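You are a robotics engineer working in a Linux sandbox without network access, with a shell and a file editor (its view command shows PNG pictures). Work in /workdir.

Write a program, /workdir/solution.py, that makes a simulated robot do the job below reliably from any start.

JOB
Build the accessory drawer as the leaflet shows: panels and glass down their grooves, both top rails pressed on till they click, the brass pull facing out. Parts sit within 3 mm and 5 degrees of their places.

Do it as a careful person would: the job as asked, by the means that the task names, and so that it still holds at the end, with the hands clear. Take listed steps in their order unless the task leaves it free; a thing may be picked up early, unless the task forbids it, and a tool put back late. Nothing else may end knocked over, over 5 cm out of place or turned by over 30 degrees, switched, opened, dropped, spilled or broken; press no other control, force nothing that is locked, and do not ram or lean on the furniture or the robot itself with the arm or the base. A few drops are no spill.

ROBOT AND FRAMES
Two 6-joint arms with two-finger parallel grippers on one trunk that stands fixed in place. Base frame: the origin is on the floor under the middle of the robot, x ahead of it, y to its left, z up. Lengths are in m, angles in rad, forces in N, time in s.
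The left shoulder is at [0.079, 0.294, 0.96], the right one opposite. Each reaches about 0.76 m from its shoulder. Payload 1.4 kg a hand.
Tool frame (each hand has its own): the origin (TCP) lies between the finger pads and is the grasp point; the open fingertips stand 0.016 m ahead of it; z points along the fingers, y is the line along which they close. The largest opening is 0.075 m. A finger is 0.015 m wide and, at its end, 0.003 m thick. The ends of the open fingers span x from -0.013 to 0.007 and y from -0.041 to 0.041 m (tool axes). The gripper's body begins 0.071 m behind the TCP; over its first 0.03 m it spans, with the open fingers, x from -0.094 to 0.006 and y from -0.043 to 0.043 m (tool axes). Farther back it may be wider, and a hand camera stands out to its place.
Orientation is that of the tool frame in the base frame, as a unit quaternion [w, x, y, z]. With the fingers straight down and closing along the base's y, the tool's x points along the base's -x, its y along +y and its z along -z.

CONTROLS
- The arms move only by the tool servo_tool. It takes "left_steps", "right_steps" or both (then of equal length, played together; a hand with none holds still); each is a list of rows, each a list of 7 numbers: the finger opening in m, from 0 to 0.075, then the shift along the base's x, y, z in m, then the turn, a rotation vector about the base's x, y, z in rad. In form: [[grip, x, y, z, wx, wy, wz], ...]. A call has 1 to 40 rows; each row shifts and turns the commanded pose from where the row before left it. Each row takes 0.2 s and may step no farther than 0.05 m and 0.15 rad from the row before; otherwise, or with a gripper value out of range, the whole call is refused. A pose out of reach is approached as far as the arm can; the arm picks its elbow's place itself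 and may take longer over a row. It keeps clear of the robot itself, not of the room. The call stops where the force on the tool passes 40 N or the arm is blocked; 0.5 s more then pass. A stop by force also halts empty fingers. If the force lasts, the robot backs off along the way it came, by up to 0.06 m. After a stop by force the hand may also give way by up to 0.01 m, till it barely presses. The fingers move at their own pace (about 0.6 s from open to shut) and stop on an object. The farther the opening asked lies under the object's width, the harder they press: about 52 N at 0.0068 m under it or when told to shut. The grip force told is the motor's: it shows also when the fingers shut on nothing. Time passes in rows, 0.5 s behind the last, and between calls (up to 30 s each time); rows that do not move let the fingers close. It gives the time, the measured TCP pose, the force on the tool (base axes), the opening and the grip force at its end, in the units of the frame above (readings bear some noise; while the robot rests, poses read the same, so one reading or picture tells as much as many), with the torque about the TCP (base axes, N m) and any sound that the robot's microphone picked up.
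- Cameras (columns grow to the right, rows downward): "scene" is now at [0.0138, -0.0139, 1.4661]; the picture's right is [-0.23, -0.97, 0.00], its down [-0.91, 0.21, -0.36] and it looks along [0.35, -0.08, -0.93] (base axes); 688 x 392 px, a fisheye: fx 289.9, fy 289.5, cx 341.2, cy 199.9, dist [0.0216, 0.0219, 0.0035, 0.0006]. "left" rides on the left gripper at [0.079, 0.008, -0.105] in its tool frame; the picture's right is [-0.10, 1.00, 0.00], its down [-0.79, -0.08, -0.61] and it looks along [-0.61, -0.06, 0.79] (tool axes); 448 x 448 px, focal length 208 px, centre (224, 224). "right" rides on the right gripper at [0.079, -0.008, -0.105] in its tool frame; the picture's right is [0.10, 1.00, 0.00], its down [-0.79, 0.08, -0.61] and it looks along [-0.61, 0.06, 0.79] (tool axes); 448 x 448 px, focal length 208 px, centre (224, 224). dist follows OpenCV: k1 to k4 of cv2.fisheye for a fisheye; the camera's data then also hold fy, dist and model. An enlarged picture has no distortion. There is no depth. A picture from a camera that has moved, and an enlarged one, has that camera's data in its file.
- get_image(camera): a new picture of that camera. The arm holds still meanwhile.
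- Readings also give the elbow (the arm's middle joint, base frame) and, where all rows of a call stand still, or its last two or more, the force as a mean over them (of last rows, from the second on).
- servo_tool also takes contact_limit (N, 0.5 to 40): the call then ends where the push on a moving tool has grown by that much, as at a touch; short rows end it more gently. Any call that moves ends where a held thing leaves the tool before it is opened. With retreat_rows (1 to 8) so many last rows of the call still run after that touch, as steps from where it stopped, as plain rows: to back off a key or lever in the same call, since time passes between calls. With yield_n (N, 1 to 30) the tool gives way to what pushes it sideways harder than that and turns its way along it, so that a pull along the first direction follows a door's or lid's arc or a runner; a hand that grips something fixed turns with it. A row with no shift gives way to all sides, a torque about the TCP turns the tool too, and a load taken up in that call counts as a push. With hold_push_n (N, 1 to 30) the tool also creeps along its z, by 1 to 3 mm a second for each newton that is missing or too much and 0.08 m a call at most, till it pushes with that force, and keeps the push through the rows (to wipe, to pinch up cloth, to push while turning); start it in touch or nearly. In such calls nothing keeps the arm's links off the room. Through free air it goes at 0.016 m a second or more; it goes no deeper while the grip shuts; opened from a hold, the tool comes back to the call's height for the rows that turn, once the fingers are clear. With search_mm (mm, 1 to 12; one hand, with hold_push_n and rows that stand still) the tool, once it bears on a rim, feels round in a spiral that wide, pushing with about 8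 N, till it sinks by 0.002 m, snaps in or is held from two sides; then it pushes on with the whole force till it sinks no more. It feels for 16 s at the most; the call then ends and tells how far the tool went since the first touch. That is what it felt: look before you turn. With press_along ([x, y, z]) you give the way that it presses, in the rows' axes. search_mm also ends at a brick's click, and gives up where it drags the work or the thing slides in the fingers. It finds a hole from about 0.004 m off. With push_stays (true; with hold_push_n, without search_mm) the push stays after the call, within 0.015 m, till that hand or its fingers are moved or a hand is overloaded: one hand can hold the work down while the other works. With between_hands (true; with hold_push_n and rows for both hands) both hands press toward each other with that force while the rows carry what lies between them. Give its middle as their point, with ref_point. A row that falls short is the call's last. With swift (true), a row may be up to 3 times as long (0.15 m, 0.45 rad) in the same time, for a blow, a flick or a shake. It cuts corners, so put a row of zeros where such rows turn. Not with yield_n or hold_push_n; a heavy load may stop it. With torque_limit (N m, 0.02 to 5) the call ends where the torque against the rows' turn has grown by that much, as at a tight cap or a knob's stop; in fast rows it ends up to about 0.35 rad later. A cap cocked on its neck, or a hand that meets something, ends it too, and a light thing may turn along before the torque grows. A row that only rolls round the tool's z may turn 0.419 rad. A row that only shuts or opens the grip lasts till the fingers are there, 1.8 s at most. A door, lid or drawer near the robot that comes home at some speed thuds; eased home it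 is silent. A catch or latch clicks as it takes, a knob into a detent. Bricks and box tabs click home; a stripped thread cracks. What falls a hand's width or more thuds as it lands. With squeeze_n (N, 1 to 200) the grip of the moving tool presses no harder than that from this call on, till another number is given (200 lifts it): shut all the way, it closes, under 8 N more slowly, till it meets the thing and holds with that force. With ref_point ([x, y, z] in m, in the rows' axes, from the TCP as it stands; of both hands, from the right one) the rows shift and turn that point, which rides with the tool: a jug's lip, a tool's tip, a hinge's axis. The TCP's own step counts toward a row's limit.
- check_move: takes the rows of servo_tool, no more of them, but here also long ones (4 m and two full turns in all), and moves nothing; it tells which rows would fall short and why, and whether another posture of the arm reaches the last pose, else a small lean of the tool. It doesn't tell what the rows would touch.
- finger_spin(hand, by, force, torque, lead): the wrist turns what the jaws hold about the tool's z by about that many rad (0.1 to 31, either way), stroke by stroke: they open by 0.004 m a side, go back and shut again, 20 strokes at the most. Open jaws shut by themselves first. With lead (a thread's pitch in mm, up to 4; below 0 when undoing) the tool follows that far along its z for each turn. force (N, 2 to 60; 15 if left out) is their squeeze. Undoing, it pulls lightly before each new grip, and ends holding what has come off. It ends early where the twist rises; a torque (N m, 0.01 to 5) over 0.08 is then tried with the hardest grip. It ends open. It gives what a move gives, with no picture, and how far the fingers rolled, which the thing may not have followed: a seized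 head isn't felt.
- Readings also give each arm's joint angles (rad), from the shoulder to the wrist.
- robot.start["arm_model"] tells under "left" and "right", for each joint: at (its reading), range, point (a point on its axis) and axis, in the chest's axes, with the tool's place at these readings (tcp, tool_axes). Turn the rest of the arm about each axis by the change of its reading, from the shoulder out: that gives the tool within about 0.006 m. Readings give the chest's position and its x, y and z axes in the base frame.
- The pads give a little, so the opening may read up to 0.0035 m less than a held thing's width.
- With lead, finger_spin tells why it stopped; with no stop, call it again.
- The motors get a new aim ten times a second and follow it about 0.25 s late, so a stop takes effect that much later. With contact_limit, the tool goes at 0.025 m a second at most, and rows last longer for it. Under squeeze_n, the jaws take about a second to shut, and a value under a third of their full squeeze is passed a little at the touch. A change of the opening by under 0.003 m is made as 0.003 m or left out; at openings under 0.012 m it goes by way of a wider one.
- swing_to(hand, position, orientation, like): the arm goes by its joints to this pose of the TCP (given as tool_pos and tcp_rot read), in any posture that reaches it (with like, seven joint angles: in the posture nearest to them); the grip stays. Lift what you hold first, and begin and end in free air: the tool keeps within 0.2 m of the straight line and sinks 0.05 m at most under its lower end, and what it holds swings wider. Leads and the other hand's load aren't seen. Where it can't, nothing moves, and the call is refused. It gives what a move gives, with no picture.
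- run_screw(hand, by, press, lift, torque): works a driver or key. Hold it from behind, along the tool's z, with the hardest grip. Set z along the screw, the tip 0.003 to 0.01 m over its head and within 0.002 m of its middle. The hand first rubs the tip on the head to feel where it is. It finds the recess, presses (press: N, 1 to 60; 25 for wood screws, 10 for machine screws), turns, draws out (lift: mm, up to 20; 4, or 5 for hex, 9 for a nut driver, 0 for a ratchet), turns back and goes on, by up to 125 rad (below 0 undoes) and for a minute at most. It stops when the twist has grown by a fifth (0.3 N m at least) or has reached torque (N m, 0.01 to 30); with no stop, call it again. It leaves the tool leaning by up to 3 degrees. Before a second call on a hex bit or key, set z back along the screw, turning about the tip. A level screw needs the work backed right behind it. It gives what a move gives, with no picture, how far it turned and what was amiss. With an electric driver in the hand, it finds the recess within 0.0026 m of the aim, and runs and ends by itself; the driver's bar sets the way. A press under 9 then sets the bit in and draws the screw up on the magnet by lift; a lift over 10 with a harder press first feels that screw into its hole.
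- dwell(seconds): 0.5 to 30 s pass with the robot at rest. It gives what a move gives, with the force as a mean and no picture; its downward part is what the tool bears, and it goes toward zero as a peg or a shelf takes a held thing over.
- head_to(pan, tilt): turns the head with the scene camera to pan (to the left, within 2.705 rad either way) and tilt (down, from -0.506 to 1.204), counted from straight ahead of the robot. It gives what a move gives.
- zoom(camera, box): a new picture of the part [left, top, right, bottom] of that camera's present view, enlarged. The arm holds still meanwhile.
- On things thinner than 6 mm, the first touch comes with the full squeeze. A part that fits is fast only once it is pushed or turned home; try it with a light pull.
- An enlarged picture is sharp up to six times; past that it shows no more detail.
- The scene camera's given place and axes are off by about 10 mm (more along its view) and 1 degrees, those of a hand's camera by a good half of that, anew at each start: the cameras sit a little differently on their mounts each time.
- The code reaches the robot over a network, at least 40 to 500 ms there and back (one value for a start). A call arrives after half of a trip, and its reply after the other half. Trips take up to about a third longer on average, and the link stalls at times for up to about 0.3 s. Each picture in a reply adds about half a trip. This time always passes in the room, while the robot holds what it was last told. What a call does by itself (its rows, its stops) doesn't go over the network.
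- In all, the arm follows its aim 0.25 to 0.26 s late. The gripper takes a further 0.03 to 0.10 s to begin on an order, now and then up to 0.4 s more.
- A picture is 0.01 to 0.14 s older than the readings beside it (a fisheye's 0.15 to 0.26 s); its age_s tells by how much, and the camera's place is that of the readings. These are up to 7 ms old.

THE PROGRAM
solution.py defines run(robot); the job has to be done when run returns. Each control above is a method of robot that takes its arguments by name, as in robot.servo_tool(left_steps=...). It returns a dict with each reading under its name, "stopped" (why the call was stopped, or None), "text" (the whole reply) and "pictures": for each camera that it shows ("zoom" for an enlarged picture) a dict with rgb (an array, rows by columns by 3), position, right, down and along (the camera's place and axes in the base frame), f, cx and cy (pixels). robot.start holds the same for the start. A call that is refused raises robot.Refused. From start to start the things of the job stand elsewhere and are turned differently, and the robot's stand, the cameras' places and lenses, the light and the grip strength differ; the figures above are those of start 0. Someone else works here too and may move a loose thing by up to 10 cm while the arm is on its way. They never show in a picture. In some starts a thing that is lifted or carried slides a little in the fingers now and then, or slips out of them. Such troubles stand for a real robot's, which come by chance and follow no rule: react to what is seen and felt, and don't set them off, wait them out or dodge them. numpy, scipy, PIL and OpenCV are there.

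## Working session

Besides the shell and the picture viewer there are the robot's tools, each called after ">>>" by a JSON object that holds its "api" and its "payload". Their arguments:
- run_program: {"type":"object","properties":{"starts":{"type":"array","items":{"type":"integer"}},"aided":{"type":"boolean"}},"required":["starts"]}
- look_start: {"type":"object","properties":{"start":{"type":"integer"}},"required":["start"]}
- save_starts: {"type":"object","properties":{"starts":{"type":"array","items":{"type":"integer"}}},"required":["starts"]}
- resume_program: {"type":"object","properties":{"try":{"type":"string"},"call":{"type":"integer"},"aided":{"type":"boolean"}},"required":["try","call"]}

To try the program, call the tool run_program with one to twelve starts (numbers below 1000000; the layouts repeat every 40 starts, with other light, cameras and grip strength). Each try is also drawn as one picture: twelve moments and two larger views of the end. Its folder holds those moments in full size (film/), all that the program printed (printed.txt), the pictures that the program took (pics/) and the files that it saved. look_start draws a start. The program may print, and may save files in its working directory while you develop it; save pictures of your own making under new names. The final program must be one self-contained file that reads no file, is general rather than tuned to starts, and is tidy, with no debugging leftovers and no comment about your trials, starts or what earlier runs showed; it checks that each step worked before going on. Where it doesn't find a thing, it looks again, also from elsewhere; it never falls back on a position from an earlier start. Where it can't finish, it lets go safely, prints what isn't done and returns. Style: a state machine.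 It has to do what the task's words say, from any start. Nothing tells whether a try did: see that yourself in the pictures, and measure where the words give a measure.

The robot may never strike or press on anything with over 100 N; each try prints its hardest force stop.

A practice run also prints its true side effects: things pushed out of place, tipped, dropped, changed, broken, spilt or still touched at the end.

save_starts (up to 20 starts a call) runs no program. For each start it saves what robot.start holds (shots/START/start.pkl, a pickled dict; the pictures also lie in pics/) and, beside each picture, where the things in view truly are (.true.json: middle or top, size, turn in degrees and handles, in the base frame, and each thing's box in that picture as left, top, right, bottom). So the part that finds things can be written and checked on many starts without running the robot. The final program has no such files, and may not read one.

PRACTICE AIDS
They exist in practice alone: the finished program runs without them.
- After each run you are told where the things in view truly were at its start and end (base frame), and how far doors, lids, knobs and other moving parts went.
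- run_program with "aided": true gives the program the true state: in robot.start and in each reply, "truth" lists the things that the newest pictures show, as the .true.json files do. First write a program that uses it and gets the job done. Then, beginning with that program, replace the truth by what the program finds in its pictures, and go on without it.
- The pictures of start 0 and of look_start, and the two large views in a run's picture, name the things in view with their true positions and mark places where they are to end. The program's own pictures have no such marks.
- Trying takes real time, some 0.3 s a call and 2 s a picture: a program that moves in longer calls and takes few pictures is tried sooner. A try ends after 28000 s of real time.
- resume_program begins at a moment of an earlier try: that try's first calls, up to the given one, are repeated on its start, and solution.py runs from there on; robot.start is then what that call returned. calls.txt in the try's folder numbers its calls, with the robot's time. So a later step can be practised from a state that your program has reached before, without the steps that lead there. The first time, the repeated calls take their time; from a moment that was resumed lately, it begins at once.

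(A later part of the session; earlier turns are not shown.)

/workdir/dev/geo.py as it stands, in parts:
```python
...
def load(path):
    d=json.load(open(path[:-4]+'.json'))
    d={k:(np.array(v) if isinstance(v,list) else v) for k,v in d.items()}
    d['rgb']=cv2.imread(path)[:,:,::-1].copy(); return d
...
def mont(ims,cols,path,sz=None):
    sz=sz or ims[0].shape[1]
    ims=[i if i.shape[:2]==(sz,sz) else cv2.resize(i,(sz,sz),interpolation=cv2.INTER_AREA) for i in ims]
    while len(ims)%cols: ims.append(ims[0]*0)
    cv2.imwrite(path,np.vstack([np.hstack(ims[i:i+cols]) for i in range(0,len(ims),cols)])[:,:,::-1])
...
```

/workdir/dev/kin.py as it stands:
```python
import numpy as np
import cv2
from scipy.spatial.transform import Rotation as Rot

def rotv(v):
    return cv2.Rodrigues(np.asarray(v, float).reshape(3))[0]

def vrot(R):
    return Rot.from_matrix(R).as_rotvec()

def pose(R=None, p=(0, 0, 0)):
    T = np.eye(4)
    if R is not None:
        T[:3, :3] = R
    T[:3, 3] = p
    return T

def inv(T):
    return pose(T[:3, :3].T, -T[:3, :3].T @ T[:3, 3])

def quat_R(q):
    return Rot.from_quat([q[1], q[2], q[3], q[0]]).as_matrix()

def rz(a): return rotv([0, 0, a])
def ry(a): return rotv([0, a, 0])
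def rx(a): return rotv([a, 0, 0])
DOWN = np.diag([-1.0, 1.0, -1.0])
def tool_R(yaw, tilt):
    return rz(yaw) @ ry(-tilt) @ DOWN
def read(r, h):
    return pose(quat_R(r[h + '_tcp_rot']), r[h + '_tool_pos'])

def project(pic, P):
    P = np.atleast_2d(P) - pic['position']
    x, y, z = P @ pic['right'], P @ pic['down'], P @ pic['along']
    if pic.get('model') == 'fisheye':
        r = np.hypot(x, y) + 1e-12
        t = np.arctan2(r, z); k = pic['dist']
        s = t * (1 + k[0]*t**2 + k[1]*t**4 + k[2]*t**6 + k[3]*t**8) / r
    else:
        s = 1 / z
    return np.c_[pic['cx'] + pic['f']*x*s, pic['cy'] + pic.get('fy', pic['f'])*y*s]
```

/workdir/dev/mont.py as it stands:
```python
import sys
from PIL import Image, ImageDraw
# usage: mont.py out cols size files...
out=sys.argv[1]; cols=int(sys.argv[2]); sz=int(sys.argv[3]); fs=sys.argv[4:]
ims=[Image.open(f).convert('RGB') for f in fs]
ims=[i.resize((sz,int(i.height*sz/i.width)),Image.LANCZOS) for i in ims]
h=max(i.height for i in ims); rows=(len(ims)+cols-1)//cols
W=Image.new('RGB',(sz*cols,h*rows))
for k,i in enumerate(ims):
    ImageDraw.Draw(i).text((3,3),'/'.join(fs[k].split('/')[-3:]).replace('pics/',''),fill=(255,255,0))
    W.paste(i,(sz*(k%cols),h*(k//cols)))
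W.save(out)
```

View /tmp/a.png

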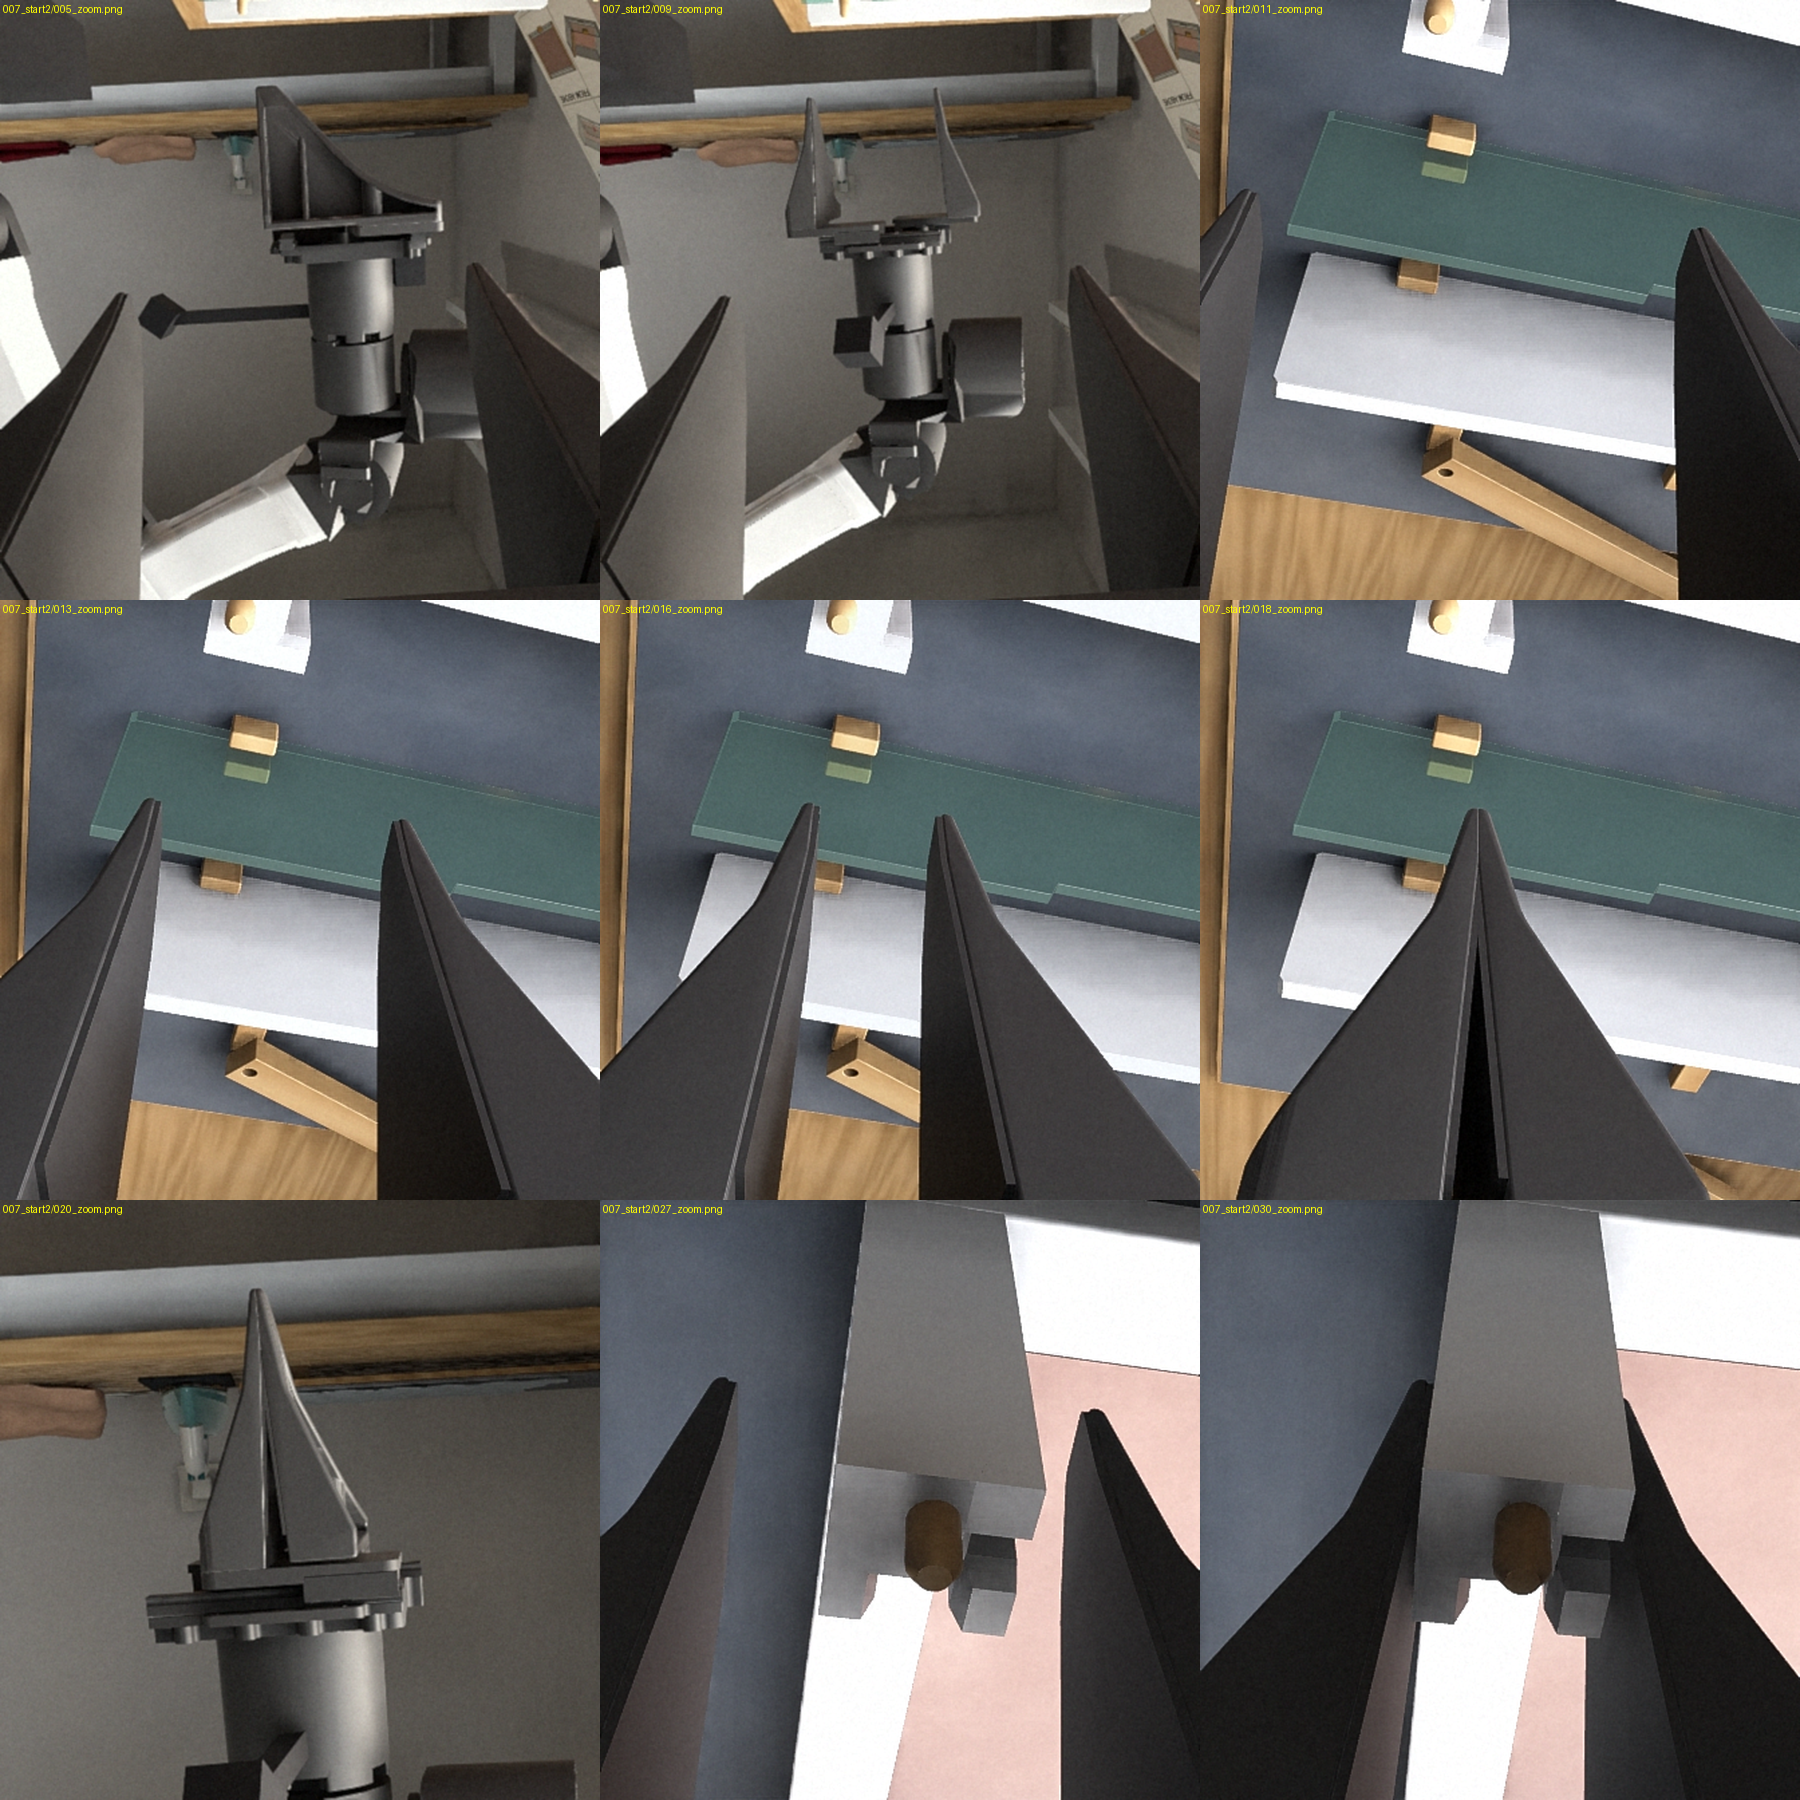

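```bash
cd /workdir
cd dev; cat > reach.py <<'E'
from kin import *
import pickle,json
S=pickle.load(open('../shots/0/start.pkl','rb'))
class Kin:
    def __init__(s,m,chest):
        P=np.array(m['point'])+chest; A=np.array(m['axis']); T=pose(np.array(m['tool_axes']).T,np.array(m['tcp'])+chest); J=[0,1,3,4,5,6]
        s.base=np.r_[P[0,:2],P[1,2]]; s.off=np.linalg.norm(P[1,:2]-P[0,:2]); W=P[6]+A[6]*((P[5]-P[6])@A[6])
        s.L=[np.linalg.norm(P[3]-P[1]),np.linalg.norm(P[4]-P[3]),np.linalg.norm(W-P[4])]; s.w=T[:3,:3].T@(W-T[:3,3])
        g=s.ik(T); n=rz(g[0])[:,1]; ax=[[0,0,1],n,n,n,(rz(g[0])@ry(g[1:4].sum()))[:,0],T[:3,2]]
        sg=np.sign((A[J]*ax).sum(1)); s.lim=np.sort(g[:,None]+sg[:,None]*(np.array(m['range'])[J]-np.array(m['at'])[J,None]),1); s.lim[2,0]=0.3
    def ik(s,T):
        R=T[...,:3,:3]; W=T[...,:3,3]+R@s.w-s.base; az=np.arctan2(W[...,1],W[...,0]); c,sn=np.cos(az),np.sin(az)
        N=-sn[...,None]*R[...,0,:]+c[...,None]*R[...,1,:]
        a3=np.arctan2(c*R[...,0,2]+sn*R[...,1,2],R[...,2,2])%(2*np.pi); a,b,l=s.L
        r=np.hypot(W[...,0],W[...,1])-s.off-l*np.sin(a3); z=W[...,2]-l*np.cos(a3)
        el=np.arccos(np.clip((r*r+z*z-a*a-b*b)/(2*a*b),-1,1)); a1=np.arctan2(r,z)-np.arctan2(b*np.sin(el),a+b*np.cos(el))
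        return np.stack([az,a1,el,a3-a1-el,-np.arcsin(np.clip(N[...,2],-1,1)),np.arctan2(N[...,0],N[...,1])],-1)
    def margin(s,T):
        g=s.ik(T); return np.minimum(g-s.lim[:,0],s.lim[:,1]-g).min(-1)
K={h:Kin(S['arm_model'][h],np.array(S['chest position'])) for h in ('left','right')}
def truth(s):
    T={}
    for c in ('scene','left','right'):
        for t in json.load(open(f'/workdir/shots/{s}/pics/000_{c}.true.json'))['things']:
            if 'size' in t: T[(t['name'],tuple(t['centre']))]=t
    return list(T.values())
def grasps(ss,z,ts): return np.array([pose(tool_R(f,np.radians(t)),[s,0,z]) for s in ss for t in ts for f in (0,np.pi)])
up=lambda T,h: pose(None,[0,0,h])@T
FL=pose(rz(np.pi))
if __name__=='__main__':
  for h in K: print(K[h].L,K[h].w,K[h].lim.round(2).tolist())
  GP=grasps([-.04,-.02,0,.02,.04],0.028,range(-20,36,5)); GR=grasps([-.04,-.02,0,.02,.04],0.012,range(-20,41,5)); GU=grasps([0],0.012,range(-20,41,5))
  m=0.13
  for s in range(40):
    tr=truth(s); P={}
    for t in tr:
        n=t['name'][:2]; T=pose(rz(np.radians(t['yaw']+(90 if n in('si','to') else 0))),t['centre']); P.setdefault(n,[]).append(T)
    D=P['dr'][0].copy(); D[2,3]=.748; bx,by=P['gl'][0][0,3],P['gl'][0][1,3]+.215
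    def ok(h,T,G,lift): return (K[h].margin(T@G)>m)&(K[h].margin(up(T,lift)@G)>m*.5)
    pk={'ba':ok('right',P['ba'][0],GP,.06),'gl':ok('right',P['gl'][0],GP,.06),'s0':ok('left',P['si'][0],GP,.06),'s1':ok('left',P['si'][1],GP,.06)}
    R=sorted(P['to'],key=lambda T:T[1,3]); pk['rr']=ok('right',R[0],GR,.05); pk['rl']=ok('left',R[-1],GR,.05)
    pk['ul']=ok('left',P['br'][0],GU,.05); pk['ur']=ok('right',P['br'][0],GU,.05)
    def feas(D):
        def pl(h,k,G,L,lift): return bool((pk[k]&(ok(h,D@L,G,lift)|ok(h,D@L@FL,G,lift))).any()) or not pk[k].any()
        sd=lambda x,z: pose(rz(np.pi/2),[x*.139,0,z])
        return [pl('right','ba',GP,pose(None,[0,.099,.127]),.015),pl('left','s0',GP,sd(1,.127),.015),pl('left','s0',GP,sd(-1,.127),.015),pl('right','gl',GP,pose(None,[0,-.099,.127]),.015),
          any(pl('right','rr',GR,sd(x,.105),.015) and pl('left','rl',GR,sd(-x,.105),.015) for x in (1,-1))]
    out=''
    if s in (0,1,2,3,4,6,7,11,21,32):
      for dx in (0,-.03,-.06,-.09):
        out+='\n     %3d '%(dx*1000)+''.join(str(sum(feas(pose(rz(np.radians(a)),[bx+dx,by,.748])))).replace('5','#') for a in range(-90,90,5))
    print(s,round(bx,2),round(by,2),'nopick',[k for k in pk if not pk[k].any()],''.join('#' if f else '.' for f in feas(D)),out)
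E
python3 reach.py
```

```text
[np.float64(0.2640260025073289), np.float64(0.25217491945076537), np.float64(0.07398335103347313)] [-4.39842586e-02 -5.34153848e-05 -1.66329555e-01] [[-3.02, 2.58], [-1.54, 2.06], [0.3, 2.81], [-1.3, 1.78], [-1.54, 1.54], [-2.06, 2.06]]
[np.float64(0.2639547309672626), np.float64(0.2521877673480616), np.float64(0.07392548298773756)] [-4.39845741e-02  1.74194363e-05 -1.66293440e-01] [[-2.58, 3.02], [-1.54, 2.06], [0.3, 2.81], [-1.3, 1.78], [-1.54, 1.54], [-2.06, 2.06]]
0 0.53 0.01 nopick ['rl', 'ur'] ..### 
       0 33333333333333333333444444####444433
     -30 333333333333333333344444########4443
     -60 33333333333333333344444###########44
     -90 433333333333333334444###############
1 0.44 -0.03 nopick [] ..### 
       0 4333333333333344443344#############4
     -30 44433333333334444444###############4
     -60 444443333333444444##################
     -90 #4444444334444444###################
2 0.42 -0.04 nopick [] #.### 
       0 443333333333344444444##############4
     -30 4444433333334444444################4
     -60 444444443344444444##################
     -90 4444444444444444####################
3 0.42 -0.14 nopick [] #.### 
       0 444433344444444444433344#####4444444
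     -30 4444444444444444444444########444444
     -60 444444444444444444444#########444444
     -90 4444444444444444444###########444444
4 0.37 -0.07 nopick ['ur'] ##.## 
       0 4444444444444444444###############44
     -30 444444444444444444################44
     -60 4444444444444444###################4
     -90 44444444444444#####################4
5 0.43 -0.09 nopick [] #.### 
6 0.54 -0.12 nopick ['ur'] ..### 
       0 333333332222222333333333333333433333
     -30 333333333333343333333333334444444333
     -60 33333333333344433333333344###4444443
     -90 4333333333444444433333344#####444444
7 0.44 -0.08 nopick [] ##.#. 
       0 43333333333344444433344#########4444
     -30 4443333333444444444444##########4444
     -60 44444443444444444444#############444
     -90 444444444444444444###############444
8 0.39 -0.04 nopick [] ##### 
9 0.38 -0.1 nopick [] ##.## 
10 0.37 0.03 nopick ['ur'] ##### 
11 0.42 -0.19 nopick [] #.### 
       0 4444444444444444444333344#4444444444
     -30 444444444444444444444444###444444444
     -60 4444444444444444444444#####444444444
     -90 444444444444444444444#######44444444
12 0.44 -0.06 nopick [] ##..# 
13 0.43 0.02 nopick ['ur'] ##... 
14 0.43 -0.19 nopick [] ..### 
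15 0.48 -0.04 nopick [] ##.#. 
16 0.48 -0.13 nopick [] ##.#. 
17 0.41 -0.13 nopick [] #.### 
18 0.43 -0.11 nopick [] #.##. 
19 0.47 -0.12 nopick [] ##..# 
20 0.44 -0.11 nopick ['ur'] #.### 
21 0.48 -0.18 nopick [] #.##. 
       0 333333322344444333333333323344444443
     -30 433333344444444443333333444444444444
     -60 4444444444444444444433344##444444444
     -90 44444444444444444444444#####44444444
22 0.44 -0.01 nopick ['ur'] ..### 
23 0.48 0.03 nopick ['ur'] ##... 
24 0.42 -0.09 nopick [] ##### 
25 0.52 0.01 nopick ['ur'] ..### 
26 0.37 -0.14 nopick [] ##.## 
27 0.52 -0.09 nopick [] ##.#. 
28 0.43 -0.03 nopick [] ..### 
29 0.48 -0.13 nopick [] ..### 
30 0.37 -0.1 nopick [] #.### 
31 0.54 -0.08 nopick [] ..### 
32 0.53 0.02 nopick ['ur'] ##... 
       0 33333333333322222222233334####444433
     -30 3333333333333322222233344#######4444
     -60 33333333333333322223344##########444
     -90 433333333333333332334##############4
33 0.48 -0.07 nopick [] ..### 
34 0.43 -0.15 nopick [] ##.## 
35 0.52 0.02 nopick [] ..### 
36 0.47 -0.06 nopick [] ##... 
37 0.53 -0.02 nopick ['ur'] ##..# 
38 0.38 -0.09 nopick ['rr'] ##### 
39 0.42 -0.14 nopick [] #.### 
```

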